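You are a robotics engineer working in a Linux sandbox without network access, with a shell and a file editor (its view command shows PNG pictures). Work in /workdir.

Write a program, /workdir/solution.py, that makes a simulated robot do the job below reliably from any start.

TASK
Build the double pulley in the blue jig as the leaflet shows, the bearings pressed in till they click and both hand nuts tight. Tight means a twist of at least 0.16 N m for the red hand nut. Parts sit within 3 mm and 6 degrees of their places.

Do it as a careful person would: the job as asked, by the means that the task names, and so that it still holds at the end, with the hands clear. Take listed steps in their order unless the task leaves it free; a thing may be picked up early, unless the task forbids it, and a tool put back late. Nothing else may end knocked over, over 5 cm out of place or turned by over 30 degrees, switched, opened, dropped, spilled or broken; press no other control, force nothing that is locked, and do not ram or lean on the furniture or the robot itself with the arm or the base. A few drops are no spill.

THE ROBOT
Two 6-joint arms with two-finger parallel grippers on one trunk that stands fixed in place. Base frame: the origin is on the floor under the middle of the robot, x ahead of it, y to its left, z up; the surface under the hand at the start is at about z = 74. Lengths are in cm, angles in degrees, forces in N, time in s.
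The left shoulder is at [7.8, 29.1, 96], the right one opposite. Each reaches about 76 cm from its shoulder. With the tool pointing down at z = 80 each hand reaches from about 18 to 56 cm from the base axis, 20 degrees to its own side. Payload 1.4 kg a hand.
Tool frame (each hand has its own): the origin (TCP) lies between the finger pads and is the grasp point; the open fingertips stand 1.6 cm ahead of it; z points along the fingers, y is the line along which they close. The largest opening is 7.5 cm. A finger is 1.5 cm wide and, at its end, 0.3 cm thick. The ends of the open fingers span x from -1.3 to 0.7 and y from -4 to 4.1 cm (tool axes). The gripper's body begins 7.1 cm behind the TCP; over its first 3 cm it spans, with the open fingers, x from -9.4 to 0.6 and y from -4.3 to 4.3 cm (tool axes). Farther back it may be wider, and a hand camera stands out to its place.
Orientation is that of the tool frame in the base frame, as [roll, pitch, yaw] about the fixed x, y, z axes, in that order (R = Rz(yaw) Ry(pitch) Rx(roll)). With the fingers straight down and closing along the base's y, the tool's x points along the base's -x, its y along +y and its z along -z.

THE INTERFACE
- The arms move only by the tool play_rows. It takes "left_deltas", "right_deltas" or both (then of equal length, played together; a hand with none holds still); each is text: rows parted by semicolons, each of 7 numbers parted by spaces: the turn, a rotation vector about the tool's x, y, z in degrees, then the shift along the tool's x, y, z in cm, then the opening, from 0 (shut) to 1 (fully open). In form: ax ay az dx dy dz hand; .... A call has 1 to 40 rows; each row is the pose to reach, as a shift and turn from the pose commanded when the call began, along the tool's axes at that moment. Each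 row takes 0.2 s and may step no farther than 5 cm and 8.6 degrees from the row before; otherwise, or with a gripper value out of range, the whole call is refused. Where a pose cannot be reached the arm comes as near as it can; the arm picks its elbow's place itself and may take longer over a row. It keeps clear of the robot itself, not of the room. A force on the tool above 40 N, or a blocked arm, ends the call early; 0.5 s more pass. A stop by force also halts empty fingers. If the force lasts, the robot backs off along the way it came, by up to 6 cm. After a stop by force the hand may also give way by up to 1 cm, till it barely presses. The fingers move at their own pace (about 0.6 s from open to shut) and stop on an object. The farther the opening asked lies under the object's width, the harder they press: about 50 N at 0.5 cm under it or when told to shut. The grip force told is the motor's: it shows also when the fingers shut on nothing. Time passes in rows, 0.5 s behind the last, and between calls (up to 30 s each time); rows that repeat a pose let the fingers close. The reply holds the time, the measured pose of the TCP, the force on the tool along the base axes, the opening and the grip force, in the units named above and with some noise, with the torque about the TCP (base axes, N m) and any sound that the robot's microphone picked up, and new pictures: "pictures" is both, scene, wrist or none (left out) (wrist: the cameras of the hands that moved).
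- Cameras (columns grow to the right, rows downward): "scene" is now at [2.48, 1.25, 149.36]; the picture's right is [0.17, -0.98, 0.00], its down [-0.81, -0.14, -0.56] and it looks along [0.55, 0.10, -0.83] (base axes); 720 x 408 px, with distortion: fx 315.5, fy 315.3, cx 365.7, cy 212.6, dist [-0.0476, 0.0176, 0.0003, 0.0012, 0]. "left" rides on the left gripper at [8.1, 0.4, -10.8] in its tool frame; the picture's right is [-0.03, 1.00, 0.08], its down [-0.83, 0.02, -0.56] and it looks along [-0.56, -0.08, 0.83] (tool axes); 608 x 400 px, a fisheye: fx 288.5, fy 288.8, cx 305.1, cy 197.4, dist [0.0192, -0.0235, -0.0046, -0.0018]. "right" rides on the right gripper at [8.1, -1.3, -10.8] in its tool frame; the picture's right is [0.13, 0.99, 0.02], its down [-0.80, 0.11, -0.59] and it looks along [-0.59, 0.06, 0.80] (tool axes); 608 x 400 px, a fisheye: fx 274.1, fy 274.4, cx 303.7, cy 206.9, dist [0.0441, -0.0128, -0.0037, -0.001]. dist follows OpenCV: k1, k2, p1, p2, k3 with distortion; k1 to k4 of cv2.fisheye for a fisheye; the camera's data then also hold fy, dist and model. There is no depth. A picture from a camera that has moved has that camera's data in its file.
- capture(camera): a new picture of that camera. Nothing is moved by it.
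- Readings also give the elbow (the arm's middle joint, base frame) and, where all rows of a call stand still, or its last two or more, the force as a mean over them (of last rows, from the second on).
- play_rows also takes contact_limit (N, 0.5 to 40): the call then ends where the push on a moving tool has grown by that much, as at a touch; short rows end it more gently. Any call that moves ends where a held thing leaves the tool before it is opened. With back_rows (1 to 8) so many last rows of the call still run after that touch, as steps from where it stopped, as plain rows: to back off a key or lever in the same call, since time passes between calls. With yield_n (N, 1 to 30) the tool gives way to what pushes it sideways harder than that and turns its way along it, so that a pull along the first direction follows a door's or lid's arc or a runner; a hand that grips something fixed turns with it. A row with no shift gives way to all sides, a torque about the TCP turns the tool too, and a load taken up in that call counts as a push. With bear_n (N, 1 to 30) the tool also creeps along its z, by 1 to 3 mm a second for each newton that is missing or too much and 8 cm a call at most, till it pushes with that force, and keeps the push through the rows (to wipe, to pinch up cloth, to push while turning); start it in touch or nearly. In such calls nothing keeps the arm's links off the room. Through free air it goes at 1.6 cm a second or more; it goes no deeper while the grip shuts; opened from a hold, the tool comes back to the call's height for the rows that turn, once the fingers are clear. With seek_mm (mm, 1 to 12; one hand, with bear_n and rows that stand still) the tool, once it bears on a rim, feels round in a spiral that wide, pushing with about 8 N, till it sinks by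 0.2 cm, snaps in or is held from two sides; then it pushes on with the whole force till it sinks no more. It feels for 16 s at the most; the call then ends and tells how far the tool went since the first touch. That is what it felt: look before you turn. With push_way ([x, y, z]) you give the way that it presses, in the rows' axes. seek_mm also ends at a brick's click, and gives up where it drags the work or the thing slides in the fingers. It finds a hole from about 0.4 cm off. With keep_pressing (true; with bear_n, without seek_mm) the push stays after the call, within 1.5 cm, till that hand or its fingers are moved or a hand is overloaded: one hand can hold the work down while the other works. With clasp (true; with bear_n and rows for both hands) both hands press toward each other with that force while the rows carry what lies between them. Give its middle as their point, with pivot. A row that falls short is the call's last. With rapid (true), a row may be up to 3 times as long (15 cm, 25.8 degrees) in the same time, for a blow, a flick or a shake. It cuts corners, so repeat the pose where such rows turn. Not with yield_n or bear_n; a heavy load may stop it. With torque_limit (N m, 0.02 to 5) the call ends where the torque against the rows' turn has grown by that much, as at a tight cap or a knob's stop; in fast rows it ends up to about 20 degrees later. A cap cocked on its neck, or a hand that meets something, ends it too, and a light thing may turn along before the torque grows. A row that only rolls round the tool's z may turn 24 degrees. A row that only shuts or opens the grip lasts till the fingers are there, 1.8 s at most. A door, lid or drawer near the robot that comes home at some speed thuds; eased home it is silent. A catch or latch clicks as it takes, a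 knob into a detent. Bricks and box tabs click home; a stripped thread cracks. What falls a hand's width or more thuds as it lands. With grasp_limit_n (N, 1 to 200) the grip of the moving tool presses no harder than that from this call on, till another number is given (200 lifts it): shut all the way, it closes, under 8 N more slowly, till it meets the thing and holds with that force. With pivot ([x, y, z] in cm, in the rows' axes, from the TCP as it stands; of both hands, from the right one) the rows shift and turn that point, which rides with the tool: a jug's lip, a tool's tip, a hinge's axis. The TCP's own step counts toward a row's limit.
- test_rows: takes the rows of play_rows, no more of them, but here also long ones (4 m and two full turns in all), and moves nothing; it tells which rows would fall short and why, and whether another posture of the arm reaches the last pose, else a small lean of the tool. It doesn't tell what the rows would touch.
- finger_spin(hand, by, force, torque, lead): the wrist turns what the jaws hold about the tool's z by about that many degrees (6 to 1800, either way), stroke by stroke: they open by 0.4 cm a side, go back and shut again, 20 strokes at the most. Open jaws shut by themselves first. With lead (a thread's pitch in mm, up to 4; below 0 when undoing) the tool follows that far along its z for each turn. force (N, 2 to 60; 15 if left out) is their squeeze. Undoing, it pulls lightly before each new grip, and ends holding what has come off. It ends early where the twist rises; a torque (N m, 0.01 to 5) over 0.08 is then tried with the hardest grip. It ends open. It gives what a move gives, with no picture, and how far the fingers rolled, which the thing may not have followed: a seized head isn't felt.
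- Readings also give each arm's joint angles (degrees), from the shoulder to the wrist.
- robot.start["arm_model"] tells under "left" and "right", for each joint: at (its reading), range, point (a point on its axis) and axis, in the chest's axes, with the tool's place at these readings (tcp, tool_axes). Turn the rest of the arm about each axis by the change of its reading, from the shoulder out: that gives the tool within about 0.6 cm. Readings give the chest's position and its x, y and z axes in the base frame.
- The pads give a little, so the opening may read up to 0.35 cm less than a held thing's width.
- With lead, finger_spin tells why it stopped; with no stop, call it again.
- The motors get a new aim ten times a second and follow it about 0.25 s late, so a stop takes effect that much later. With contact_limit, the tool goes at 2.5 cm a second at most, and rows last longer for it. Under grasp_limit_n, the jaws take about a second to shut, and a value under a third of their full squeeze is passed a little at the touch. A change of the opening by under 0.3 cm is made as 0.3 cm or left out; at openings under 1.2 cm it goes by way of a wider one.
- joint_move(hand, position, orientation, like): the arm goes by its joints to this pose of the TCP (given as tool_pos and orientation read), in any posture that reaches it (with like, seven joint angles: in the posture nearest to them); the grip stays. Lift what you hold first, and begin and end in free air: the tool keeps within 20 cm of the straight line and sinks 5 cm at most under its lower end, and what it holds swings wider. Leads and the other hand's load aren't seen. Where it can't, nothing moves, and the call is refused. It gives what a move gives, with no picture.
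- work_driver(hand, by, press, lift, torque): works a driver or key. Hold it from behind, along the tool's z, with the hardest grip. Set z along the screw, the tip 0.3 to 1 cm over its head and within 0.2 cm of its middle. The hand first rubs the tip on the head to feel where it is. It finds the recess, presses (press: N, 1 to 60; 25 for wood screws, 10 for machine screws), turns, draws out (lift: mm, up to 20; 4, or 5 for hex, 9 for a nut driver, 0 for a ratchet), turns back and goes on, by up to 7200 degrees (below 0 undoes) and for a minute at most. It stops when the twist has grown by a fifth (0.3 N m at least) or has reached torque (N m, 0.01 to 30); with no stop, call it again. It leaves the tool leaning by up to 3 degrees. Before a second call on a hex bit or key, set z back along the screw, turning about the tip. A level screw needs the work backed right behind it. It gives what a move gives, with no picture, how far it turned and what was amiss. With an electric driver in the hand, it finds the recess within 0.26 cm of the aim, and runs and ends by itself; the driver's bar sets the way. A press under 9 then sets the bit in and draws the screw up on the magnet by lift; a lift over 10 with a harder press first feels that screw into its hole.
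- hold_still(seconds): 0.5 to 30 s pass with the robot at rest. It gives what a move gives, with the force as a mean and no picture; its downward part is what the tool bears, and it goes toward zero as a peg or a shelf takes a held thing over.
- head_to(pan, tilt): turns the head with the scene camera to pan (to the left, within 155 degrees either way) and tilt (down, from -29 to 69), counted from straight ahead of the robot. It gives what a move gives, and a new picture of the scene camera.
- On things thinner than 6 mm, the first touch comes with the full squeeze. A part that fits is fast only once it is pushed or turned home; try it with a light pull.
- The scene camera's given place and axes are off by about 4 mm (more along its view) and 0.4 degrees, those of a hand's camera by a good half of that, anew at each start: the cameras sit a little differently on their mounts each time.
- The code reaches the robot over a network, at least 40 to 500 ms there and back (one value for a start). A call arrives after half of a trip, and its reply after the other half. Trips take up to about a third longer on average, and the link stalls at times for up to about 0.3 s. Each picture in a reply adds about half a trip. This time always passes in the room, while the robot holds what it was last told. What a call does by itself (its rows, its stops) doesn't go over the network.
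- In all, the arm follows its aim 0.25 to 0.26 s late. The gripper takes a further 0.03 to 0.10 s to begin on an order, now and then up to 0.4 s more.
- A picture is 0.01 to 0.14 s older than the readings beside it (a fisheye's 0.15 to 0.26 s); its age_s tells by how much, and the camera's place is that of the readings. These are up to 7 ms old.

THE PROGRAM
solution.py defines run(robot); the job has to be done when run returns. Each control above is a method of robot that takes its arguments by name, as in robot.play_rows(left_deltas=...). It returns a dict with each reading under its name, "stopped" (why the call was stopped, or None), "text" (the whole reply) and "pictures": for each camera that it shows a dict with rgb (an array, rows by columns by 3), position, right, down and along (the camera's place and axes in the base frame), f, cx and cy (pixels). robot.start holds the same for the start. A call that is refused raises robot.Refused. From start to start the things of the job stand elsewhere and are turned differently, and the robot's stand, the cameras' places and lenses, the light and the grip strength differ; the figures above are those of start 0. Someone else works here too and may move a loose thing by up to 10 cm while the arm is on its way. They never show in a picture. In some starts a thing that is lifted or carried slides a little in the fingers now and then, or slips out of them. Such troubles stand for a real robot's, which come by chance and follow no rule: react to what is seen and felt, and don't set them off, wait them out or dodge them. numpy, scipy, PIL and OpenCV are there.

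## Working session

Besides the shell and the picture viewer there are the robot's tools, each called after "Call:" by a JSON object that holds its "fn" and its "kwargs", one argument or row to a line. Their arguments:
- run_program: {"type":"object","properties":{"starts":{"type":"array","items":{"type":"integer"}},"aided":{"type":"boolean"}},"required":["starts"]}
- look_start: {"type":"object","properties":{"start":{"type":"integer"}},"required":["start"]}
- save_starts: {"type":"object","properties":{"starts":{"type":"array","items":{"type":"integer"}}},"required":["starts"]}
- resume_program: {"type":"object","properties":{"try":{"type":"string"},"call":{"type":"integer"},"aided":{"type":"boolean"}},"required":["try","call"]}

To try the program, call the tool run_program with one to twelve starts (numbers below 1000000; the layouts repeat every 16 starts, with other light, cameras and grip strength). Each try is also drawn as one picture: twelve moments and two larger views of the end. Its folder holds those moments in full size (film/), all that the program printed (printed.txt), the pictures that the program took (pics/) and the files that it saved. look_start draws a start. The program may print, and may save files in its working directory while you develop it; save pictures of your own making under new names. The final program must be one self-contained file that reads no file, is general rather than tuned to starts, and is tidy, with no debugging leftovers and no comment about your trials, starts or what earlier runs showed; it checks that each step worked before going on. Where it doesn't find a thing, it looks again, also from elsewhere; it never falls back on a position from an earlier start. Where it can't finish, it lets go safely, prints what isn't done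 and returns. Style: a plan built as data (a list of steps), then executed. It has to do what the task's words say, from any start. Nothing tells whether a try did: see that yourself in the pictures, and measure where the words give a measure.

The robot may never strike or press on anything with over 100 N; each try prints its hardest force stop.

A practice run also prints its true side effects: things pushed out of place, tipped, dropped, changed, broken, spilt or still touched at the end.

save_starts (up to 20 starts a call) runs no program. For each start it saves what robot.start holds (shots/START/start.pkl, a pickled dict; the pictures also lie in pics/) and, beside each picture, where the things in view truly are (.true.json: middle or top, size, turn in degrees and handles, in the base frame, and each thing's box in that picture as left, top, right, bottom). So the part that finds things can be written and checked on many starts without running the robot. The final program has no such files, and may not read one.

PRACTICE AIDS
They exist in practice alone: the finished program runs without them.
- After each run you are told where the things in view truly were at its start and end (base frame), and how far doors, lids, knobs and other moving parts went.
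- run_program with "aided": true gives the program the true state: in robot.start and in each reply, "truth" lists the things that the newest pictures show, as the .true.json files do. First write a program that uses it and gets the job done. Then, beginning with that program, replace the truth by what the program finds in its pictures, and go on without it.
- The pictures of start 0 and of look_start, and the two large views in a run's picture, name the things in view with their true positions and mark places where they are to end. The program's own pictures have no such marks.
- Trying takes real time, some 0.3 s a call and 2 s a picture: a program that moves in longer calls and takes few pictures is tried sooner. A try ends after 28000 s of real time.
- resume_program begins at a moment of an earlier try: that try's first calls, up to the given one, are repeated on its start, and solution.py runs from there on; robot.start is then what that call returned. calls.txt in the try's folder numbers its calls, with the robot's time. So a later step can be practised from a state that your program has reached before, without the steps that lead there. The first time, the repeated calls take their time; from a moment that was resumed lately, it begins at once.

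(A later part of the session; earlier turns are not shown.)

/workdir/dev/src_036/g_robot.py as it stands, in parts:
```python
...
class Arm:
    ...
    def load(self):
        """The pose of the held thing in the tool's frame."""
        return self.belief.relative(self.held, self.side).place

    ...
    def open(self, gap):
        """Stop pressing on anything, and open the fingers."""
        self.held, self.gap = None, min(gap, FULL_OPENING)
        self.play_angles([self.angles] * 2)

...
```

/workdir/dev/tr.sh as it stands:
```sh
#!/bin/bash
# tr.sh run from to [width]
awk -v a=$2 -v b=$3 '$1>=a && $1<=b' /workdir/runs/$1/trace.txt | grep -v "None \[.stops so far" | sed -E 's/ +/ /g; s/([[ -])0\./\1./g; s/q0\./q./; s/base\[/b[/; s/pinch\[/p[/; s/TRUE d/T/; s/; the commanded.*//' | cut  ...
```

Call:
{"fn": "run_program", "kwargs": {
  "starts": [200,201,202,203,204,205,206,207,208,209,210,211]
}}

```text
start 200: the program ran to its end; ended at 2934 s after 1066 calls; force stops 0; side effects: none; picture: runs/038_start200/film.png
truly, at the start (base frame, cm): studded side plate middle [66.8, 33.8, 77.0], turned -128.0 degrees; orange cable guard middle [30.2, -15.1, 75.9], turned -159.0 degrees; drilled side plate middle [60.1, -16.7, 75.4], turned 82.0 degrees; brass bush middle [33.4, 15.8, 75.0], turned -142.0 degrees; black pulley wheel middle [46.8, 42.7, 75.0], turned 137.0 degrees; white spacer middle [35.1, 37.6, 74.5], turned -62.0 degrees; brass bush middle [37.2, -14.2, 75.0], turned 122.0 degrees; black pulley wheel middle [36.6, -21.2, 75.0], turned 63.0 degrees; white spacer middle [58.5, 8.2, 74.5], turned 152.0 degrees; ball bearing middle [35.5, 28.4, 74.5], turned 117.0 degrees; red hand nut middle [37.0, 3.3, 75.1], turned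 159.0 degrees; ball bearing middle [45.5, 15.9, 74.5], turned 85.0 degrees; red hand nut middle [34.2, -4.9, 75.1], turned 68.0 degrees; plate rest middle [59.9, -17.2, 74.6], turned -73.0 degrees
truly, at the end (base frame, cm): studded side plate middle [52.1, 5.3, 78.8], turned -94.0 degrees; orange cable guard middle [52.0, 5.2, 78.1], turned -93.0 degrees; drilled side plate middle [52.0, 5.2, 80.3], turned 86.0 degrees; black pulley wheel middle [52.4, 9.5, 78.0], turned 52.0 degrees; black pulley wheel middle [51.8, 1.0, 78.0], turned 81.0 degrees; red hand nut middle [52.3, 9.7, 81.6], turned 116.0 degrees; red hand nut middle [51.8, 1.2, 81.6], turned 98.0 degrees; yellow weight plate middle [43.8, 87.3, 77.7], turned -3.0 degrees
To press the first bearing in till it clicks: the bearing did not click.
To put the first spacer on: the spacer does not show between the fingers.
To put the second hand nut on: the hand nut does not go on.
To put the second hand nut on: the hand nut does not go on.
To put the second hand nut on: the hand nut does not go on.
The pulley is built.

start 201: the program ran to its end; ended at 2103 s after 797 calls; force stops 0; side effects: none; picture: runs/038_start201/film.png
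truly, at the start (base frame, cm): studded side plate middle [52.0, 30.8, 77.1], turned -97.0 degrees; orange cable guard middle [37.4, 19.7, 76.0], turned 158.0 degrees; drilled side plate middle [52.3, -17.6, 75.4], turned 67.0 degrees; brass bush middle [62.4, -11.5, 75.0], turned 118.0 degrees; black pulley wheel middle [34.2, 45.5, 75.0], turned 124.0 degrees; white spacer middle [62.1, 12.8, 74.4], turned -29.0 degrees; brass bush middle [39.9, 28.1, 75.0], turned 126.0 degrees; black pulley wheel middle [44.4, -28.3, 75.0], turned -54.0 degrees; white spacer middle [31.0, -11.7, 74.4], turned -6.0 degrees; ball bearing middle [60.5, 7.3, 74.4], turned -84.0 degrees; red hand nut middle [33.0, 31.4, 75.1], turned -13.0 degrees; ball bearing middle [33.3, -24.6, 74.4], turned -165.0 degrees; red hand nut middle [31.0, 9.7, 75.1], turned -86.0 degrees; plate rest middle [52.8, -17.6, 74.6], turned -122.0 degrees
truly, at the end (base frame, cm): studded side plate middle [52.1, 9.4, 79.1], turned -89.0 degrees; orange cable guard middle [52.1, 9.4, 78.3], turned 89.0 degrees; drilled side plate middle [52.2, 9.4, 80.6], turned 91.0 degrees; black pulley wheel middle [52.1, 13.9, 78.2], turned 42.0 degrees; black pulley wheel middle [52.1, 4.9, 78.2], turned -4.0 degrees; red hand nut middle [51.9, 14.0, 82.1], turned 145.0 degrees; red hand nut middle [52.1, 5.0, 82.1], turned 130.0 degrees
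To put the first bush on: the bush does not show between the fingers.
To lay the drilled plate on: the right arm was stopped: stopped in row 7 (right hand): the held thing left the tool; the commanded pose is now the measured one.
The pulley is built.

start 202: the program ran to its end; ended at 1889 s after 867 calls; force stops 0; side effects: none; picture: runs/038_start202/film.png
truly, at the start (base frame, cm): studded side plate middle [71.2, 2.0, 76.3], turned 64.0 degrees; orange cable guard middle [35.3, -33.8, 75.2], turned 55.0 degrees; drilled side plate middle [52.0, -45.6, 74.6], turned -43.0 degrees; brass bush middle [44.9, -32.0, 74.2], turned 1.0 degrees; black pulley wheel middle [61.6, 21.4, 74.2], turned 39.0 degrees; white spacer middle [44.0, 23.9, 73.6], turned -79.0 degrees; brass bush middle [46.1, 17.5, 74.2], turned -35.0 degrees; black pulley wheel middle [40.3, -53.2, 74.2], turned 40.0 degrees; white spacer middle [61.1, -50.1, 73.6], turned -151.0 degrees; ball bearing middle [51.2, 21.7, 73.6], turned -159.0 degrees; red hand nut middle [42.8, -37.3, 74.3], turned 31.0 degrees; ball bearing middle [67.1, -17.0, 73.6], turned 151.0 degrees; red hand nut middle [37.9, -8.9, 74.3], turned 174.0 degrees; plate rest middle [51.5, -45.7, 73.8], turned -79.0 degrees
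truly, at the end (base frame, cm): studded side plate middle [56.4, -16.1, 78.2], turned 75.0 degrees; orange cable guard middle [56.4, -16.1, 77.5], turned 76.0 degrees; drilled side plate middle [56.4, -16.0, 79.7], turned 76.0 degrees; black pulley wheel middle [55.3, -20.3, 77.3], turned 4.0 degrees; white spacer middle [55.2, -20.4, 79.0], turned -127.0 degrees; black pulley wheel middle [57.5, -11.8, 77.3], turned 120.0 degrees; ball bearing middle [55.3, -20.3, 78.1], turned 148.0 degrees; red hand nut middle [55.4, -20.5, 81.1], turned -40.0 degrees; red hand nut middle [57.6, -11.7, 81.1], turned 34.0 degrees; plate rest middle [51.5, -45.8, 73.8], turned -79.0 degrees
The pulley is built.

start 203: the program ran to its end; ended at 1808 s after 726 calls; force stops 0; side effects: none; picture: runs/038_start203/film.png
truly, at the start (base frame, cm): studded side plate middle [57.1, 7.8, 76.6], turned 115.0 degrees; orange cable guard middle [59.4, -3.6, 75.5], turned -4.0 degrees; drilled side plate middle [54.7, -36.1, 75.0], turned 88.0 degrees; brass bush middle [37.6, -11.3, 74.6], turned -126.0 degrees; black pulley wheel middle [58.5, 23.3, 74.6], turned -76.0 degrees; white spacer middle [34.7, 10.1, 74.1], turned -59.0 degrees; brass bush middle [62.4, 0.0, 74.6], turned 11.0 degrees; black pulley wheel middle [26.1, -42.2, 74.6], turned -22.0 degrees; white spacer middle [31.3, -14.9, 74.1], turned -64.0 degrees; ball bearing middle [34.7, -5.1, 74.1], turned 136.0 degrees; red hand nut middle [49.4, 24.1, 74.7], turned -70.0 degrees; ball bearing middle [47.7, -36.0, 74.1], turned 120.0 degrees; red hand nut middle [28.7, -34.1, 74.7], turned 132.0 degrees; plate rest middle [54.5, -35.6, 74.2], turned -67.0 degrees; yellow weight plate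 middle [50.6, 72.8, 77.3], turned -10.0 degrees
truly, at the end (base frame, cm): studded side plate middle [49.1, -9.6, 78.5], turned 80.0 degrees; orange cable guard middle [49.0, -9.6, 77.8], turned 79.0 degrees; drilled side plate middle [49.1, -9.6, 79.9], turned -100.0 degrees; black pulley wheel middle [48.3, -13.9, 77.6], turned -123.0 degrees; black pulley wheel middle [49.8, -5.4, 77.6], turned 111.0 degrees; ball bearing middle [49.8, -5.4, 78.4], turned 101.0 degrees; red hand nut middle [48.4, -13.8, 81.3], turned 29.0 degrees; ball bearing middle [48.3, -13.9, 78.4], turned 175.0 degrees; red hand nut middle [49.8, -5.5, 81.3], turned -115.0 degrees; yellow weight plate middle [50.6, 72.8, 77.3], turned -10.0 degrees; red weight plate middle [51.4, 77.2, 79.1], turned -10.0 degrees; plate rest middle [54.5, -35.6, 74.2], turned -67.0 degrees
The pulley is built.

start 204: the program ran to its end; ended at 1718 s after 695 calls; force stops 0; side effects: none; picture: runs/038_start204/film.png
truly, at the start (base frame, cm): studded side plate middle [32.8, 25.7, 77.0], turned -94.0 degrees; orange cable guard middle [47.6, 13.4, 76.0], turned 122.0 degrees; drilled side plate middle [58.6, -27.5, 75.4], turned 86.0 degrees; brass bush middle [43.9, -32.7, 75.0], turned 140.0 degrees; black pulley wheel middle [53.7, 28.4, 75.1], turned -82.0 degrees; white spacer middle [33.3, 3.0, 74.5], turned -94.0 degrees; brass bush middle [42.9, 3.6, 75.0], turned 142.0 degrees; black pulley wheel middle [64.6, 0.4, 75.1], turned 144.0 degrees; white spacer middle [55.0, -15.3, 74.5], turned 69.0 degrees; ball bearing middle [57.4, 18.0, 74.5], turned -172.0 degrees; red hand nut middle [37.9, -21.9, 75.1], turned -77.0 degrees; ball bearing middle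 [49.9, -22.2, 74.5], turned -146.0 degrees; red hand nut middle [51.8, 18.2, 75.1], turned -165.0 degrees; yellow weight plate middle [33.6, 79.9, 77.7], turned 5.0 degrees; plate rest middle [58.3, -27.1, 74.6], turned -105.0 degrees; red weight plate middle [33.8, 82.1, 79.6], turned 2.0 degrees
truly, at the end (base frame, cm): studded side plate middle [49.2, -3.4, 78.9], turned -89.0 degrees; orange cable guard middle [49.2, -3.4, 78.2], turned 92.0 degrees; drilled side plate middle [49.2, -3.4, 80.4], turned 91.0 degrees; black pulley wheel middle [49.1, 0.9, 78.1], turned -141.0 degrees; black pulley wheel middle [49.2, -7.7, 78.1], turned 120.0 degrees; ball bearing middle [49.1, 0.9, 78.8], turned 163.0 degrees; red hand nut middle [49.3, -7.9, 81.8], turned -78.0 degrees; ball bearing middle [49.2, -7.7, 78.8], turned -131.0 degrees; red hand nut middle [49.0, 1.0, 81.8], turned 138.0 degrees; yellow weight plate middle [33.6, 79.9, 77.7], turned 5.0 degrees; red weight plate middle [33.8, 82.1, 79.6], turned 2.0 degrees; blue weight plate middle [33.7, 86.5, 78.5], turned 2.0 degrees; slotted plate holder middle [33.6, 88.7, 75.3], turned -88.0 degrees
The pulley is built.

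start 205: the program ran to its end; ended at 1670 s after 770 calls; force stops 0; side effects: none; picture: runs/038_start205/film.png
truly, at the start (base frame, cm): studded side plate middle [61.2, 44.2, 76.4], turned 138.0 degrees; orange cable guard middle [49.7, 25.5, 75.3], turned 74.0 degrees; drilled side plate middle [64.1, -8.1, 74.5], turned 35.0 degrees; brass bush middle [41.1, 36.3, 74.3], turned -64.0 degrees; black pulley wheel middle [68.6, 25.7, 74.3], turned -165.0 degrees; white spacer middle [44.9, 4.3, 73.7], turned -12.0 degrees; brass bush middle [36.4, 26.2, 74.3], turned 148.0 degrees; black pulley wheel middle [66.5, 10.2, 74.3], turned -104.0 degrees; white spacer middle [49.2, 33.3, 73.7], turned -104.0 degrees; ball bearing middle [46.7, -26.0, 73.7], turned -76.0 degrees; red hand nut middle [41.6, 46.5, 74.4], turned -18.0 degrees; ball bearing middle [33.6, 4.4, 73.7], turned -39.0 degrees; red hand nut middle [44.8, -5.5, 74.4], turned -135.0 degrees
truly, at the end (base frame, cm): studded side plate middle [55.1, 11.7, 78.4], turned 92.0 degrees; orange cable guard middle [55.0, 11.7, 77.6], turned 91.0 degrees; drilled side plate middle [55.0, 11.6, 79.9], turned -88.0 degrees; black pulley wheel middle [55.2, 7.2, 77.5], turned 127.0 degrees; black pulley wheel middle [54.9, 16.2, 77.5], turned -148.0 degrees; red hand nut middle [55.2, 7.0, 81.4], turned -91.0 degrees; red hand nut middle [54.9, 16.1, 81.4], turned -91.0 degrees
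To put the second spacer on: the spacer is not where it was.
To lay the drilled plate on: the left arm was stopped: stopped in row 9 (left hand): the held thing left the tool; the commanded pose is now the measured one.
To lay the drilled plate on: the fingers shut to 0.0 cm, which does not suit the drilled plate.
To lay the drilled plate on: the drilled plate is not where it was.
The pulley is built.

start 206: the program ran to its end; ended at 1631 s after 645 calls; force stops 0; side effects: none; picture: runs/038_start206/film.png
truly, at the start (base frame, cm): studded side plate middle [48.6, 33.6, 77.6], turned 165.0 degrees; orange cable guard middle [34.5, 22.7, 76.5], turned -18.0 degrees; drilled side plate middle [60.0, -13.3, 75.8], turned 78.0 degrees; brass bush middle [50.9, 16.9, 75.5], turned -48.0 degrees; black pulley wheel middle [56.8, -1.7, 75.5], turned -95.0 degrees; white spacer middle [53.0, 3.8, 74.9], turned 148.0 degrees; brass bush middle [43.6, -42.8, 75.5], turned 158.0 degrees; black pulley wheel middle [51.8, -22.4, 75.5], turned -93.0 degrees; white spacer middle [49.5, -9.9, 74.9], turned -9.0 degrees; ball bearing middle [39.6, 30.6, 74.9], turned -93.0 degrees; red hand nut middle [35.8, -6.3, 75.6], turned 78.0 degrees; ball bearing middle [53.1, -31.9, 74.9], turned 5.0 degrees; red hand nut middle [27.9, 28.3, 75.6], turned -94.0 degrees
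truly, at the end (base frame, cm): studded side plate middle [46.5, 2.5, 79.5], turned 102.0 degrees; orange cable guard middle [46.5, 2.5, 78.8], turned -79.0 degrees; drilled side plate middle [46.5, 2.5, 81.0], turned 101.0 degrees; black pulley wheel middle [47.4, -1.8, 78.6], turned -58.0 degrees; black pulley wheel middle [45.6, 6.9, 78.6], turned -38.0 degrees; red hand nut middle [45.5, 6.7, 82.4], turned -135.0 degrees; red hand nut middle [47.4, -1.7, 82.4], turned 80.0 degrees; slotted plate holder middle [14.7, 90.3, 75.7], turned -78.0 degrees
The pulley is built.

start 207: the program ran to its end; ended at 1672 s after 658 calls; force stops 0; side effects: none; picture: runs/038_start207/film.png
truly, at the start (base frame, cm): studded side plate middle [49.1, 34.9, 76.6], turned 102.0 degrees; orange cable guard middle [52.0, -11.4, 75.5], turned 174.0 degrees; drilled side plate middle [63.2, -16.5, 75.0], turned 132.0 degrees; brass bush middle [37.0, 5.4, 74.6], turned 106.0 degrees; black pulley wheel middle [36.2, 39.8, 74.6], turned -69.0 degrees; white spacer middle [43.2, 4.9, 74.1], turned -174.0 degrees; brass bush middle [58.1, -4.6, 74.6], turned -1.0 degrees; black pulley wheel middle [44.2, -22.6, 74.6], turned -109.0 degrees; white spacer middle [53.9, 22.5, 74.1], turned 79.0 degrees; ball bearing middle [39.8, 10.9, 74.1], turned -81.0 degrees; red hand nut middle [28.0, 23.8, 74.7], turned -133.0 degrees; ball bearing middle [34.5, 23.4, 74.1], turned -42.0 degrees; red hand nut middle [38.3, -3.1, 74.7], turned 136.0 degrees
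truly, at the end (base frame, cm): studded side plate middle [48.1, 12.4, 78.5], turned 95.0 degrees; orange cable guard middle [48.1, 12.4, 77.8], turned -85.0 degrees; drilled side plate middle [48.2, 12.4, 79.9], turned -85.0 degrees; black pulley wheel middle [47.8, 16.6, 77.6], turned -142.0 degrees; black pulley wheel middle [48.5, 8.1, 77.6], turned -66.0 degrees; red hand nut middle [48.6, 8.1, 81.3], turned -12.0 degrees; red hand nut middle [47.7, 16.5, 81.3], turned -85.0 degrees; yellow weight plate middle [27.4, 92.3, 77.3], turned 6.0 degrees
The pulley is built.

start 208: the program ran to its end; ended at 1936 s after 747 calls; force stops 0; side effects: none; picture: runs/038_start208/film.png
truly, at the start (base frame, cm): studded side plate middle [39.7, 19.4, 77.1], turned 121.0 degrees; orange cable guard middle [48.9, 30.5, 76.0], turned 45.0 degrees; drilled side plate middle [48.9, -11.9, 75.3], turned 107.0 degrees; brass bush middle [32.6, 12.8, 75.0], turned 42.0 degrees; black pulley wheel middle [58.1, 45.3, 75.0], turned -142.0 degrees; white spacer middle [39.5, 31.9, 74.5], turned -131.0 degrees; brass bush middle [34.1, -6.1, 75.0], turned 139.0 degrees; black pulley wheel middle [46.4, -29.7, 75.0], turned 59.0 degrees; white spacer middle [37.9, 37.4, 74.5], turned -98.0 degrees; ball bearing middle [60.1, 14.0, 74.5], turned 78.0 degrees; red hand nut middle [29.6, 36.0, 75.1], turned -111.0 degrees; ball bearing middle [35.6, -15.3, 74.5], turned 2.0 degrees; red hand nut middle [62.7, -7.7, 75.1], turned 166.0 degrees; plate rest middle [48.3, -11.8, 74.5], turned -70.0 degrees
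truly, at the end (base frame, cm): studded side plate middle [51.8, 11.5, 79.1], turned 93.0 degrees; orange cable guard middle [51.8, 11.5, 78.4], turned 92.0 degrees; drilled side plate middle [51.7, 11.6, 80.6], turned 93.0 degrees; black pulley wheel middle [51.5, 16.1, 78.2], turned 142.0 degrees; black pulley wheel middle [52.1, 7.1, 78.2], turned 118.0 degrees; red hand nut middle [51.5, 16.2, 82.1], turned 113.0 degrees; red hand nut middle [52.0, 7.1, 82.1], turned 107.0 degrees
To put the first hand nut on: the hand nut does not go on.
To put the second hand nut on: the hand nut slipped out of the fingers.
The pulley is built.

start 209: the program ran to its end; ended at 1894 s after 784 calls; force stops 0; side effects: none; picture: runs/038_start209/film.png
truly, at the start (base frame, cm): studded side plate middle [68.4, 36.4, 76.5], turned -79.0 degrees; orange cable guard middle [61.0, 4.2, 75.4], turned -94.0 degrees; drilled side plate middle [63.6, -17.7, 74.9], turned 129.0 degrees; brass bush middle [40.8, -10.3, 74.4], turned -8.0 degrees; black pulley wheel middle [37.1, -22.2, 74.5], turned -22.0 degrees; white spacer middle [35.7, -1.6, 73.9], turned 32.0 degrees; brass bush middle [52.2, -15.7, 74.4], turned 50.0 degrees; black pulley wheel middle [51.8, 39.2, 74.5], turned 120.0 degrees; white spacer middle [64.6, -30.4, 73.9], turned 3.0 degrees; ball bearing middle [38.2, 14.9, 73.9], turned -141.0 degrees; red hand nut middle [41.5, 11.4, 74.6], turned -169.0 degrees; ball bearing middle [32.1, 10.3, 73.9], turned -139.0 degrees; red hand nut middle [27.9, 33.8, 74.6], turned -88.0 degrees; plate rest middle [63.3, -18.0, 74.0], turned -68.0 degrees
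truly, at the end (base frame, cm): studded side plate middle [52.6, 3.7, 78.4], turned -83.0 degrees; orange cable guard middle [52.7, 3.7, 77.7], turned -82.0 degrees; drilled side plate middle [52.7, 3.8, 79.9], turned 98.0 degrees; black pulley wheel middle [53.3, -0.7, 77.5], turned 17.0 degrees; black pulley wheel middle [52.1, 8.1, 77.5], turned 60.0 degrees; ball bearing middle [53.3, -0.7, 78.3], turned -150.0 degrees; red hand nut middle [52.1, 8.2, 81.4], turned 98.0 degrees; ball bearing middle [52.1, 8.1, 78.3], turned -129.0 degrees; red hand nut middle [53.2, -0.6, 81.4], turned 112.0 degrees
To put the second bearing on: the bearing is not where it was.
The pulley is built.

start 210: the program ran to its end; ended at 1874 s after 825 calls; force stops 0; side effects: none; picture: runs/038_start210/film.png
truly, at the start (base frame, cm): studded side plate middle [44.0, 27.6, 76.7], turned 93.0 degrees; orange cable guard middle [39.5, 16.6, 75.6], turned -167.0 degrees; drilled side plate middle [58.3, -20.5, 74.9], turned -59.0 degrees; brass bush middle [42.1, -29.9, 74.6], turned -147.0 degrees; black pulley wheel middle [38.6, 3.4, 74.6], turned -119.0 degrees; white spacer middle [33.3, -4.6, 74.0], turned -68.0 degrees; brass bush middle [33.7, -25.7, 74.6], turned 105.0 degrees; black pulley wheel middle [35.3, -39.1, 74.6], turned 70.0 degrees; white spacer middle [32.3, -0.3, 74.0], turned 154.0 degrees; ball bearing middle [60.7, 18.9, 74.0], turned -12.0 degrees; red hand nut middle [31.4, 17.8, 74.7], turned -14.0 degrees; ball bearing middle [58.1, -3.9, 74.0], turned 62.0 degrees; red hand nut middle [41.1, -8.9, 74.7], turned -11.0 degrees; plate rest middle [58.4, -20.2, 74.1], turned -76.0 degrees
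truly, at the end (base frame, cm): studded side plate middle [51.4, -0.3, 78.7], turned 86.0 degrees; orange cable guard middle [51.4, -0.3, 77.9], turned -94.0 degrees; drilled side plate middle [51.4, -0.2, 80.2], turned 85.0 degrees; black pulley wheel middle [51.8, 4.3, 77.8], turned -136.0 degrees; black pulley wheel middle [51.0, -4.8, 77.8], turned 138.0 degrees; red hand nut middle [51.2, -4.8, 81.7], turned 10.0 degrees; red hand nut middle [51.7, 4.4, 81.7], turned 82.0 degrees; yellow weight plate middle [44.2, 81.9, 77.2], turned -4.0 degrees; red weight plate middle [44.5, 86.3, 79.1], turned -4.0 degrees
To put the first bush on: the bush does not show between the fingers.
The pulley is built.

start 211: the program ran to its end; ended at 2143 s after 869 calls; force stops 0; side effects: none; picture: runs/038_start211/film.png
truly, at the start (base frame, cm): studded side plate middle [65.0, -10.1, 77.8], turned -63.0 degrees; orange cable guard middle [36.4, 13.8, 76.7], turned -152.0 degrees; drilled side plate middle [64.2, -33.1, 76.0], turned 95.0 degrees; brass bush middle [50.3, 13.5, 75.7], turned 149.0 degrees; black pulley wheel middle [53.3, -27.6, 75.7], turned 138.0 degrees; white spacer middle [38.5, 0.4, 75.1], turned -28.0 degrees; brass bush middle [47.0, 8.6, 75.7], turned 109.0 degrees; black pulley wheel middle [49.2, -36.7, 75.7], turned 53.0 degrees; white spacer middle [35.8, -20.0, 75.1], turned -123.0 degrees; ball bearing middle [33.7, 23.0, 75.1], turned -160.0 degrees; red hand nut middle [46.5, 22.5, 75.8], turned -73.0 degrees; ball bearing middle [44.4, -8.5, 75.1], turned 109.0 degrees; red hand nut middle [39.4, -24.6, 75.8], turned 55.0 degrees; plate rest middle [63.7, -33.5, 75.2], turned -76.0 degrees
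truly, at the end (base frame, cm): studded side plate middle [52.7, -8.6, 79.8], turned -90.0 degrees; orange cable guard middle [52.8, -8.6, 79.0], turned 90.0 degrees; drilled side plate middle [52.8, -8.6, 81.3], turned -90.0 degrees; black pulley wheel middle [52.7, -4.0, 78.9], turned -166.0 degrees; black pulley wheel middle [52.8, -13.1, 78.9], turned 120.0 degrees; ball bearing middle [52.8, -13.1, 79.7], turned -171.0 degrees; red hand nut middle [52.8, -13.2, 82.8], turned -36.0 degrees; ball bearing middle [52.7, -4.0, 79.7], turned 122.0 degrees; red hand nut middle [52.6, -4.0, 82.8], turned 180.0 degrees; yellow weight plate middle [39.4, 72.8, 78.3], turned 1.0 degrees; red weight plate middle [39.3, 77.2, 80.2], turned 1.0 degrees; blue weight plate middle [39.3, 81.6, 79.1], turned 1.0 degrees; slotted plate holder middle [39.3, 83.8, 75.9], turned -89.0 degrees
The pulley is built.
```

```bash
cd /workdir; cp -r src dev/src_038; for r in runs/038_*; do echo $r $(grep -o "heard: [a-z, ]*" $r/trace.txt | sort | uniq -c | tr -s ' \n' ' ') $(grep "TIGHT" $r/trace.txt | awk '{printf "%s ", substr($4,1,6)}') rubs $(grep -c " rub" $r/trace.txt); done; cat dev/nut.py
```

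```text
runs/038_start200 2 heard: snap M0.58 M0.74 M0.55 rubs 23
runs/038_start201 2 heard: snap M0.54 M0.49 M0.62 rubs 3
runs/038_start202 2 heard: snap M0.59 M0.51 M0.51 rubs 2
runs/038_start203 2 heard: snap M0.61 M0.49 M0.52 rubs 8
runs/038_start204 2 heard: snap M0.58 M0.45 M0.64 rubs 6
runs/038_start205 2 heard: snap M0.84 M0.59 M0.63 rubs 1
runs/038_start206 2 heard: snap M0.51 M0.59 M0.47 rubs 0
runs/038_start207 2 heard: snap M0.51 M0.57 M0.54 rubs 4
runs/038_start208 2 heard: snap M0.57 M0.49 M0.41 rubs 6
runs/038_start209 2 heard: snap M0.52 M0.62 M0.46 rubs 1
runs/038_start210 2 heard: snap M0.64 M0.61 M0.49 rubs 2
runs/038_start211 2 heard: snap M0.63 M0.55 M0.61 rubs 3
import sys,re,glob
for d in sorted(glob.glob('/workdir/runs/'+sys.argv[1])):
    on=False; out=[]
    for l in open(d+'/trace.txt'):
        if ' STEP ' in l:
            on='tight' in l
            if on: out.append('\n  |'+l.split()[0])
        elif on:
            m=re.match(r'\d+\s+(\w+).*base\[(\S+) (\S+) (\S+)\] y(\S+) t(\S+)',l)
            if m: out.append(f"{float(m.group(4))*100-500:.0f}"+(f"t{float(m.group(6)):.0f}" if float(m.group(6))>3 else '')+('?' if ' NO ' in l else ''))
            elif 'SETBACK' in l: out.append('SB')
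            elif 'TIGHT' in l: out.append('T'+l.split('M')[-1].strip())
            elif 'STOP' in l: out.append('S')
            elif 'sweep' in l: sw=l.split('sweep')[1].split(); out=out[:-1] if out and out[-1].startswith('<') else out; out.append(f"<{sw[0]} {sw[2][1]} {sw[3]}{sw[4][:-1]}>")
    if out: print(d.split('/')[-1],*out)
```

View /workdir/runs/038_start200/film.png

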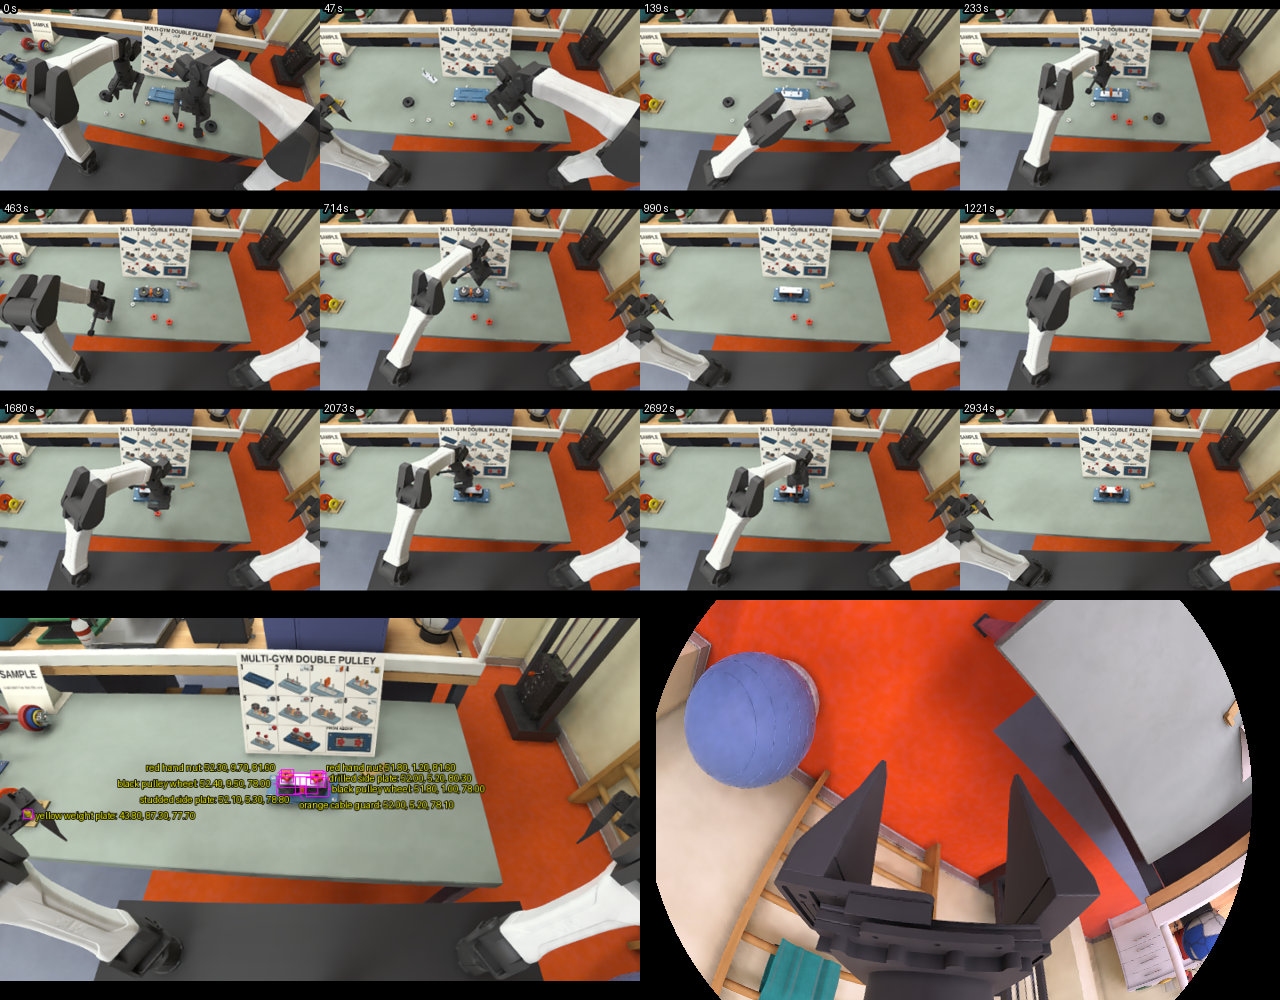

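```bash
cd /workdir; grep -n "STEP\|SETBACK" runs/038_start200/trace.txt | cut -d: -f2- | cut -c1-70 | sed -n '10,30p'; a=$(grep "STEP put the first hand nut" runs/038_start200/trace.txt | cut -d' ' -f1); dev/tr.sh 038_start200 $a $((a+150)) 135 | head -90
```

```text
207 STEP put the second bearing on cpu 56 scale 0.925
229 STEP press the first bearing in till it clicks cpu 62 scale 0.925
256 SETBACK the bearing did not click
280 STEP press the second bearing in till it clicks cpu 69 scale 0.925
307 STEP put the first spacer on cpu 74 scale 0.926
311 SETBACK the spacer does not show between the fingers
338 STEP put the second spacer on cpu 84 scale 0.926
378 STEP lay the drilled plate on cpu 104 scale 0.926
405 STEP put the first hand nut on cpu 114 scale 0.926
432 STEP put the second hand nut on cpu 121 scale 0.926
485 SETBACK the hand nut does not go on
563 SETBACK the hand nut does not go on
632 SETBACK the hand nut does not go on
682 STEP tighten the first hand nut cpu 229 scale 0.926
818 STEP tighten the second hand nut cpu 242 scale 0.926
1056 STEP make sure that the first hand nut is still tight cpu 267 sca
1065 STEP take the hands away cpu 268 scale 0.926
405 confirm r dril3 q.74/0.9/169 b[-.01 .05 4.61] y0.0 t0.6 p[.14 -.26 6.30] op5.66 F-1 
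405 STEP put the first hand nut on cpu 114 scale .926
405 take hand13 left cost .5 pitch 20 roll 0 at [36.67 4.10] q [-41 34 110 13 6 13] to [51.59 9.99] [-26 47 68 46 -13 -41]
409 take l hand13 q.78/0.9/132 b[-3.25 15.94 -1.92] y-71.5 t0.3 p[-.13 .21 12.55] op6.00 F0 
411 close_in l hand13 q.76/0.9/197 b[-3.26 15.96 -1.92] y-71.3 t0.3 p[-.06 -.16 3.70] op6.00 F0 !whee10:0.30/2
413 close_in l hand13 q.72/0.4/212 b[-3.28 15.97 -1.92] y-71.4 t0.3 p[-.09 -.13 1.79] op6.00 F-1 
415 close_in l hand13 q.70/0.4/212 b[-3.30 15.97 -1.92] y-71.4 t0.3 p[-.08 -.10 1.78] op6.00 F-0 
417 grasp l hand13 q.67/1.0/187 b[-3.42 15.94 -1.91] y-71.6 t0.1 p[-.18 -.02 1.77] op3.61 F0 !whee10:0.36/2 !stud1:0.40/2
419 take l hand13 q.66/0.9/186 b[-3.49 15.81 1.33] y-71.7 t0.4 p[-.21 -.03 1.78] op3.61 F-1 !whee10:0.31/2
422 fit l hand13 q.62/2.4/186 b[4.49 .04 10.48] y-72.5 t0.6 p[-.20 -.02 1.82] op3.61 F-0 
424 enter l hand13 q.62/0.9/186 b[4.62 .07 7.23] y-72.0 t0.3 p[-.18 -.02 1.81] op3.61 F-1 
426 enter l hand13 q.63/1.0/186 b[4.65 .11 6.19] y-71.4 t0.5 p[-.20 -.01 1.80] op3.61 F-2 
428 slide_do l hand13 q.62/1.3/187 b[4.64 .08 6.17] y-71.9 t0.4 p[-.19 -.03 1.80] op3.61 F-1 
432 confirm l hand13 q.72/1.5/186 b[4.71 .01 6.14] y-101.3 t0.4 p[-.44 -.43 4.54] op6.00 F-2 
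432 STEP put the second hand nut on cpu 121 scale .926
432 take hand8 left cost 1.9 pitch 30 roll 0 at [33.83 -3.99] q [-49 36 110 4 13 21] to [51.30 2.10] [-30 46 73 31 13 22]
434 take l hand8 q.80/1.0/145 b[-12.39 18.66 -1.90] y-18.1 t0.3 p[-.30 .06 12.13] op6.00 F0 
436 close_in l hand8 q.72/1.4/204 b[-12.42 18.62 -1.90] y-18.1 t0.3 p[.04 -.21 3.97] op6.00 F-0 
438 close_in l hand8 q.63/2.2/220 b[-12.43 18.65 -1.90] y-18.0 t0.3 p[-.02 .06 2.06] op6.00 F-0 !whee10:0.34/2
440 grasp l hand8 q.62/0.9/197 b[-12.43 18.65 -1.90] y-18.4 t0.6 p[.01 .00 2.03] op3.61 F1 !whee10:0.35/2
442 take l hand8 q.62/2.0/197 b[-12.38 18.60 1.43] y-18.4 t0.5 p[-.02 -.01 2.00] op3.61 F-1 
445 fit l hand8 q.59/1.1/195 b[-5.04 .13 10.69] y-.1 t0.7 p[-.03 -.03 1.98] op3.57 F-1 
447 enter l hand8 q.58/1.9/195 b[-4.29 -.02 7.04] y0.2 t0.7 p[.03 -.02 2.02] op3.57 F0 
449 enter l hand8 q.57/4.8/193 b[-4.57 .25 6.73] y-.0 t0.4 p[-.03 .03 1.95] op3.57 F-0 
451 enter l hand8 q.54/1.9/205 b[-4.38 .17 6.29] y-1.4 t1.8 p[.20 -.15 1.97] op3.61 F-0 
451 rub
453 enter l hand8 q.58/4.2/195 b[-4.40 .07 6.24] y0.3 t0.4 p[.11 -.09 1.96] op3.61 F-0 
455 enter l hand8 q.58/1.6/196 b[-4.43 .10 6.24] y0.2 t0.3 p[.09 -.08 1.99] op3.61 F-2 
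457 enter l hand8 q.58/3.6/196 b[-4.54 .22 6.62] y-.1 t1.4 p[.16 -.12 2.04] op3.57 F-1 !whee10:0.50/7
459 enter l hand8 q.56/4.8/202 b[-4.49 .04 6.29] y-1.4 t1.5 p[.17 -.17 2.09] op3.57 F0 
459 rub
461 enter l hand8 q.54/3.2/194 b[-4.47 .05 6.24] y-.8 t1.0 p[.12 -.18 2.05] op3.57 F2 
463 enter l hand8 q.56/1.3/196 b[-4.53 -.01 6.22] y-.3 t0.6 p[.12 -.19 2.04] op3.57 F3 
465 enter l hand8 q.55/1.4/201 b[-4.70 -.03 7.31] y-.0 t0.4 p[.08 -.21 2.03] op3.57 F1 
467 enter l hand8 q.56/1.7/196 b[-4.65 .02 6.43] y0.0 t0.3 p[.11 -.19 2.05] op3.57 F-0 
467 rub
469 enter l hand8 q.53/4.0/206 b[-4.50 .05 6.34] y-1.0 t3.2 p[.21 -.22 2.07] op3.57 F5 
471 enter l hand8 q.56/2.1/204 b[-4.47 .03 6.24] y-.0 t0.6 p[.08 -.23 2.10] op3.57 F4 
473 enter l hand8 q.58/2.5/199 b[-4.59 -.17 6.98] y0.1 t1.7 p[.04 -.21 2.13] op3.57 F-0 
475 enter l hand8 q.60/1.3/197 b[-4.70 -.03 6.48] y0.0 t0.2 p[.11 -.20 2.15] op3.57 F0 
475 rub
477 enter l hand8 q.54/2.9/195 b[-4.44 .08 6.28] y-1.1 t0.5 p[.09 -.22 2.18] op3.53 F0 !jig0:0.40/3
479 enter l hand8 q.59/1.9/196 b[-4.43 .06 6.27] y-.4 t0.2 p[.12 -.22 2.21] op3.53 F-1 
481 enter l hand8 q.60/2.7/198 b[-4.50 .05 6.38] y-.5 t0.9 p[.05 -.23 2.18] op3.53 F-1 
483 enter l hand8 q.61/3.7/194 b[-4.48 -.01 6.28] y-.0 t0.8 p[.15 -.20 2.25] op3.53 F2 
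483 rub
485 enter l hand8 q.61/1.4/195 b[-4.46 .07 6.26] y-.1 t0.6 p[.12 -.21 2.21] op3.53 F2 
485 SETBACK the hand nut does not go on
485 resting [38.54 .54 73.95] t3 pitch 32 [-43 34 116 -4 1 0]
488 set_down l hand8 q.67/1.9/200 b[-6.09 14.07 10.12] y2.9 t2.8 p[.09 -.24 2.22] op3.53 F0 !whee10:0.39/3
490 set_down l hand8 q.65/4.6/196 b[-6.20 14.21 -.64] y3.8 t2.7 p[.10 -.16 2.25] op3.53 F-2 
495 found hand8 [38.75 .33 73.99]
495 examine hand8 [38.75 .33 73.99]
506 examined True .72/t0 .72/t0 .71/t0 .71/t0 .71/t0 .52/t179 [38.63 .39 .00] t0 
506 take hand8 right cost 3.2 pitch 35 roll 0 at [38.00 .19] q [ 46 37 112 1 17 26] to [51.48 .83] [ 28 60 48 54 -28 -52]
510 take r hand8 q.70/1.1/139 b[-6.44 13.88 -1.92] y-70.0 t0.3 p[-.04 -.21 12.58] op5.97 F-0 !whee10:0.37/3
512 close_in r hand8 q.66/2.8/202 b[-6.41 13.92 -1.92] y-70.2 t0.3 p[-.20 .14 3.78] op5.97 F0 !whee10:0.33/2
514 close_in r hand8 q.56/3.6/216 b[-6.38 13.89 -1.92] y-70.2 t0.3 p[-.20 -.00 1.70] op5.97 F0 !whee5:0.18/2 !whee10:0.25/1 !stud1:0.40
516 close_in r hand8 q.55/3.0/218 b[-6.38 13.90 -1.92] y-70.3 t0.3 p[-.04 -.01 1.82] op5.97 F0 !whee5:0.17/1 !whee10:0.28/3
518 grasp r hand8 q.59/3.0/195 b[-6.37 14.09 -1.90] y-70.5 t1.4 p[.16 -.02 1.80] op3.61 F0 !whee10:0.26/3
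520 take r hand8 q.58/3.1/199 b[-6.49 14.14 1.37] y-70.3 t2.1 p[.28 -.01 1.77] op3.61 F-0 !whee10:0.32/3
523 fit r hand8 q.59/1.9/198 b[-4.49 .20 10.51] y-72.0 t0.6 p[.27 -.01 1.78] op3.61 F-1 
525 enter r hand8 q.52/3.1/199 b[-4.66 .01 6.75] y-71.0 t0.4 p[.29 -.00 1.83] op3.61 F-1 
527 enter r hand8 q.53/2.1/198 b[-4.54 -.14 6.59] y-71.7 t0.6 p[.30 -.01 1.80] op3.61 F2 
527 rub
529 enter r hand8 q.53/1.8/206 b[-4.58 .17 6.30] y-71.2 t1.9 p[.44 -.20 1.81] op3.61 F1 
531 enter r hand8 q.54/1.7/205 b[-4.62 .29 6.35] y-72.1 t1.4 p[.43 -.04 1.72] op3.61 F0 
533 enter r hand8 q.54/2.8/206 b[-4.57 -.05 7.05] y-72.3 t0.5 p[.38 .00 1.73] op3.61 F-2 
535 enter r hand8 q.57/3.6/200 b[-4.46 -.28 6.69] y-72.8 t1.0 p[.40 -.01 1.80] op3.61 F1 
535 rub
537 enter r hand8 q.55/3.0/202 b[-4.70 .27 6.32] y-72.2 t1.5 p[.43 -.01 1.74] op3.61 F2 
539 enter r hand8 q.54/1.5/200 b[-4.69 .30 6.33] y-72.0 t1.1 p[.42 .00 1.73] op3.61 F1 
541 enter r hand8 q.53/2.5/213 b[-4.56 -.03 6.95] y-71.3 t0.5 p[.42 .03 1.69] op3.61 F0 
543 enter r hand8 q.50/2.5/220 b[-4.34 .07 6.73] y-68.8 t1.3 p[.69 -.14 1.75] op3.61 F0 
543 rub
545 enter r hand8 q.56/3.2/219 b[-4.62 .17 6.74] y-72.1 t1.2 p[.71 -.08 1.70] op3.61 F1 
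547 enter r hand8 q.54/1.2/219 b[-4.63 .15 6.77] y-72.3 t0.9 p[.69 -.07 1.70] op3.61 F1 
549 enter r hand8 q.52/3.2/213 b[-4.48 -.42 6.74] y-75.8 t1.7 p[.38 .19 1.76] op3.61 F-1 
549 rub
551 enter r hand8 q.54/4.3/215 b[-4.82 .25 6.36] y-71.6 t1.4 p[.54 .11 1.74] op3.61 F-0 
553 enter r hand8 q.53/1.8/211 b[-4.79 .31 6.35] y-71.8 t1.2 p[.58 .09 1.72] op3.61 F0 
555 enter r hand8 q.53/2.1/209 b[-4.81 .32 6.38] y-71.7 t1.1 p[.60 .08 1.75] op3.61 F-1 !guar2:0.38/1
```

```bash
cd /workdir; cat > dev/nut2.py <<'E'
import sys,re,glob
for d in sorted(sum([glob.glob('/workdir/runs/'+g) for g in sys.argv[1:]],[])):
    on=False; out=[]; sc=''; cov=''; fin=[]; tight=False
    for l in open(d+'/trace.txt'):
        if ' STEP ' in l:
            on='hand nut on' in l; sc=l.split()[-1]
            if on: out.append('|')
        m=re.match(r'\d+\s+(\w+) +(\w) (\w+).*base\[(\S+) (\S+) (\S+)\] y(\S+) t(\S+)',l)
        if 'TIGHT' in l: tight=True
        if m and m.group(1)=='confirm' and 'dril' in m.group(3): cov=m.group(6)
        if m and tight: fin.append(m.group(6)); tight=False
        if on:
            if m and m.group(1) in('enter','slide_do','confirm') and float(m.group(6))<6.85: out.append({'e':'','s':'s','c':'c'}[m.group(1)[0]]+f"{float(m.group(6))*100-600:.0f}")
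            elif 'SETBACK' in l: out.append('SB')
            elif ' rub' in l: out.append('R')
    if out: print(d.split('_start')[-1],sc,'cov',cov,'fin',*fin[:2],*out)
E
python3 dev/nut2.py '029*' '031*' '038*' | cut -c1-330
```

```text
1 0.965 cov 4.68 fin | -5 s-3 c-8 | -5 s-5 c-15
10 0.960 cov 4.66 fin | -10 s-6 c-17 | -10 s-10 c-17
11 0.933 cov 4.73 fin | 5 s7 c-2 | 0 s7 c3
13 0.998 cov 4.71 fin | -11 s-2 c-7 | -10 s-10 c-18
14 0.967 cov 4.64 fin | 60 2 s0 c-5 | 1 s3 c-5
2 0.986 cov 4.70 fin | 82 19 s19 c17 | 22 s3 c7
5 0.933 cov 4.74 fin | 26 R 27 15 18 s17 c15 | 17 s13 c10
112 0.983 cov 4.66 fin 5.10 5.10 | 20 s20 c18 | 67 39 R 26 30 83 26 R 25 28 28 R 24 26 25 R 26 20 s20 c18
115 0.984 cov 4.65 fin | 1 s1 c-4 | SB SB SB SB SB SB SB
116 0.987 cov 4.63 fin 5.05 5.07 | -6 s-8 c-6 | 74 0 s1 c-1
118 0.976 cov 4.67 fin 5.00 4.92 | 11 s14 c10 | 5 s5 c3
119 0.974 cov 4.64 fin 5.08 5.08 | 64 6 s4 c-1 | 75 20 s11 c-3
120 0.928 cov 4.71 fin 5.10 5.04 | 83 41 R 19 s23 c22 | 28 R 18 s17 c8
121 0.989 cov 4.59 fin 5.12 5.12 | -2 s2 c-3 | -1 s-1 c-8
124 0.938 cov 4.64 fin 5.07 5.04 | 47 R 26 17 s17 c26 | 82 39 R 41 44 R 25 23 36 16 s19 c11
127 0.934 cov 4.63 fin 5.06 5.06 | 80 3 s2 c1 | 83 -1 s-2 c-9
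200 0.926 cov 4.61 fin 5.09 5.01 | 19 s17 c14 | 73 29 R 24 24 62 29 R 24 22 43 R 34 24 48 R 28 27 38 28 R 26 SB 75 59 R 30 35 69 R 32 33 73 R 74 77 74 R 36 35 38 43 39 41 R 39 SB 71 R 72 73 R 72 83 R 78 75 81 R 77 74 78 R 77 SB 20 s15 c7
201 0.989 cov 4.67 fin 5.12 5.15 | 34 R 0 s2 c1 | 64 1 s0 c-7
202 0.962 cov 4.69 fin 5.05 5.05 | -8 s-5 c-19 | 79 -8 s-13 c-17
203 0.933 cov 4.60 fin 5.13 5.11 | 67 11 s7 c-1 | 40 R 2 s1 c6
204 0.942 cov 4.71 fin 5.02 5.04 | 77 18 s17 c18 | 30 R 31 35 R 32 83 19 s17 c8
205 1.001 cov 4.70 fin 5.07 5.06 | 82 -5 s-6 c-6 | -11 s-10 c-15
206 0.966 cov 4.62 fin 5.04 5.11 | 1 s1 c-2 | 81 -6 s-5 c-8
207 0.937 cov 4.60 fin 5.08 5.03 | 1 s2 c-3 | 47 R -2 s-1 c-9
208 0.982 cov 4.72 fin 5.14 5.10 | 50 R 34 23 27 31 R 26 23 R 24 27 R 24 67 27 R 27 SB 19 s14 c12 | 77 SB c16
209 0.968 cov 4.67 fin 5.07 5.09 | -3 s-1 c-4 | -11 s-9 c-16
210 0.985 cov 4.65 fin 5.10 5.12 | 75 23 R 14 s17 c14 | 78 20 s7 c10
211 0.982 cov 4.61 fin 5.09 5.06 | 54 -4 s-6 c-8 | 72 76 28 R -10 s-12 c-6
```

```bash
cd /workdir; python3 - <<'E'
import json,glob
for s in range(16):
    fs=glob.glob(f'shots/{s}/pics/*scene*.true.json')+glob.glob(f'shots/{s}/*scene*.true.json')
    d=json.load(open(fs[0])); d=d if isinstance(d,list) else d.get('things',d)
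    g=lambda n:[u for u in d if u['name']==n][0]['size']
    p=g('studded side plate'); sc=max(p[:2])/14
    print(s,p,round(sc,3),round(p[2]/sc,2),[round(x/sc,2) for x in g('red hand nut')],[round(x/sc,2) for x in g('orange cable guard')])
E
```

```text
0 [13.8, 4.3, 6.3] 0.986 6.39 [3.86, 4.06, 2.43] [1.42, 4.16, 4.16]
1 [13.5, 4.2, 6.2] 0.964 6.43 [3.94, 4.04, 2.39] [1.35, 4.15, 4.15]
2 [13.8, 4.3, 6.3] 0.986 6.39 [3.86, 4.06, 2.43] [1.42, 4.16, 4.16]
3 [13.7, 4.3, 6.3] 0.979 6.44 [3.88, 4.09, 2.45] [1.43, 4.19, 4.19]
4 [13.8, 4.3, 6.4] 0.986 6.49 [3.86, 4.06, 2.43] [1.42, 4.16, 4.16]
5 [13.1, 4.1, 6.0] 0.936 6.41 [3.85, 4.06, 2.35] [1.39, 4.17, 4.17]
6 [13.6, 4.3, 6.3] 0.971 6.49 [3.91, 4.12, 2.37] [1.44, 4.22, 4.12]
7 [13.6, 4.3, 6.3] 0.971 6.49 [3.91, 4.12, 2.37] [1.44, 4.22, 4.12]
8 [12.9, 4.1, 6.0] 0.921 6.51 [3.91, 4.12, 2.39] [1.41, 4.23, 4.12]
9 [13.8, 4.3, 6.4] 0.986 6.49 [3.86, 4.06, 2.43] [1.42, 4.16, 4.16]
10 [13.5, 4.2, 6.2] 0.964 6.43 [3.84, 4.04, 2.39] [1.35, 4.15, 4.15]
11 [13.1, 4.1, 6.0] 0.936 6.41 [3.85, 4.06, 2.35] [1.39, 4.17, 4.17]
12 [13.1, 4.1, 6.0] 0.936 6.41 [3.95, 4.06, 2.35] [1.39, 4.17, 4.17]
13 [13.9, 4.4, 6.4] 0.993 6.45 [3.93, 4.13, 2.42] [1.41, 4.23, 4.13]
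14 [13.5, 4.3, 6.2] 0.964 6.43 [3.94, 4.04, 2.39] [1.45, 4.25, 4.15]
15 [13.1, 4.1, 6.0] 0.936 6.41 [3.85, 4.06, 2.35] [1.39, 4.17, 4.17]
```

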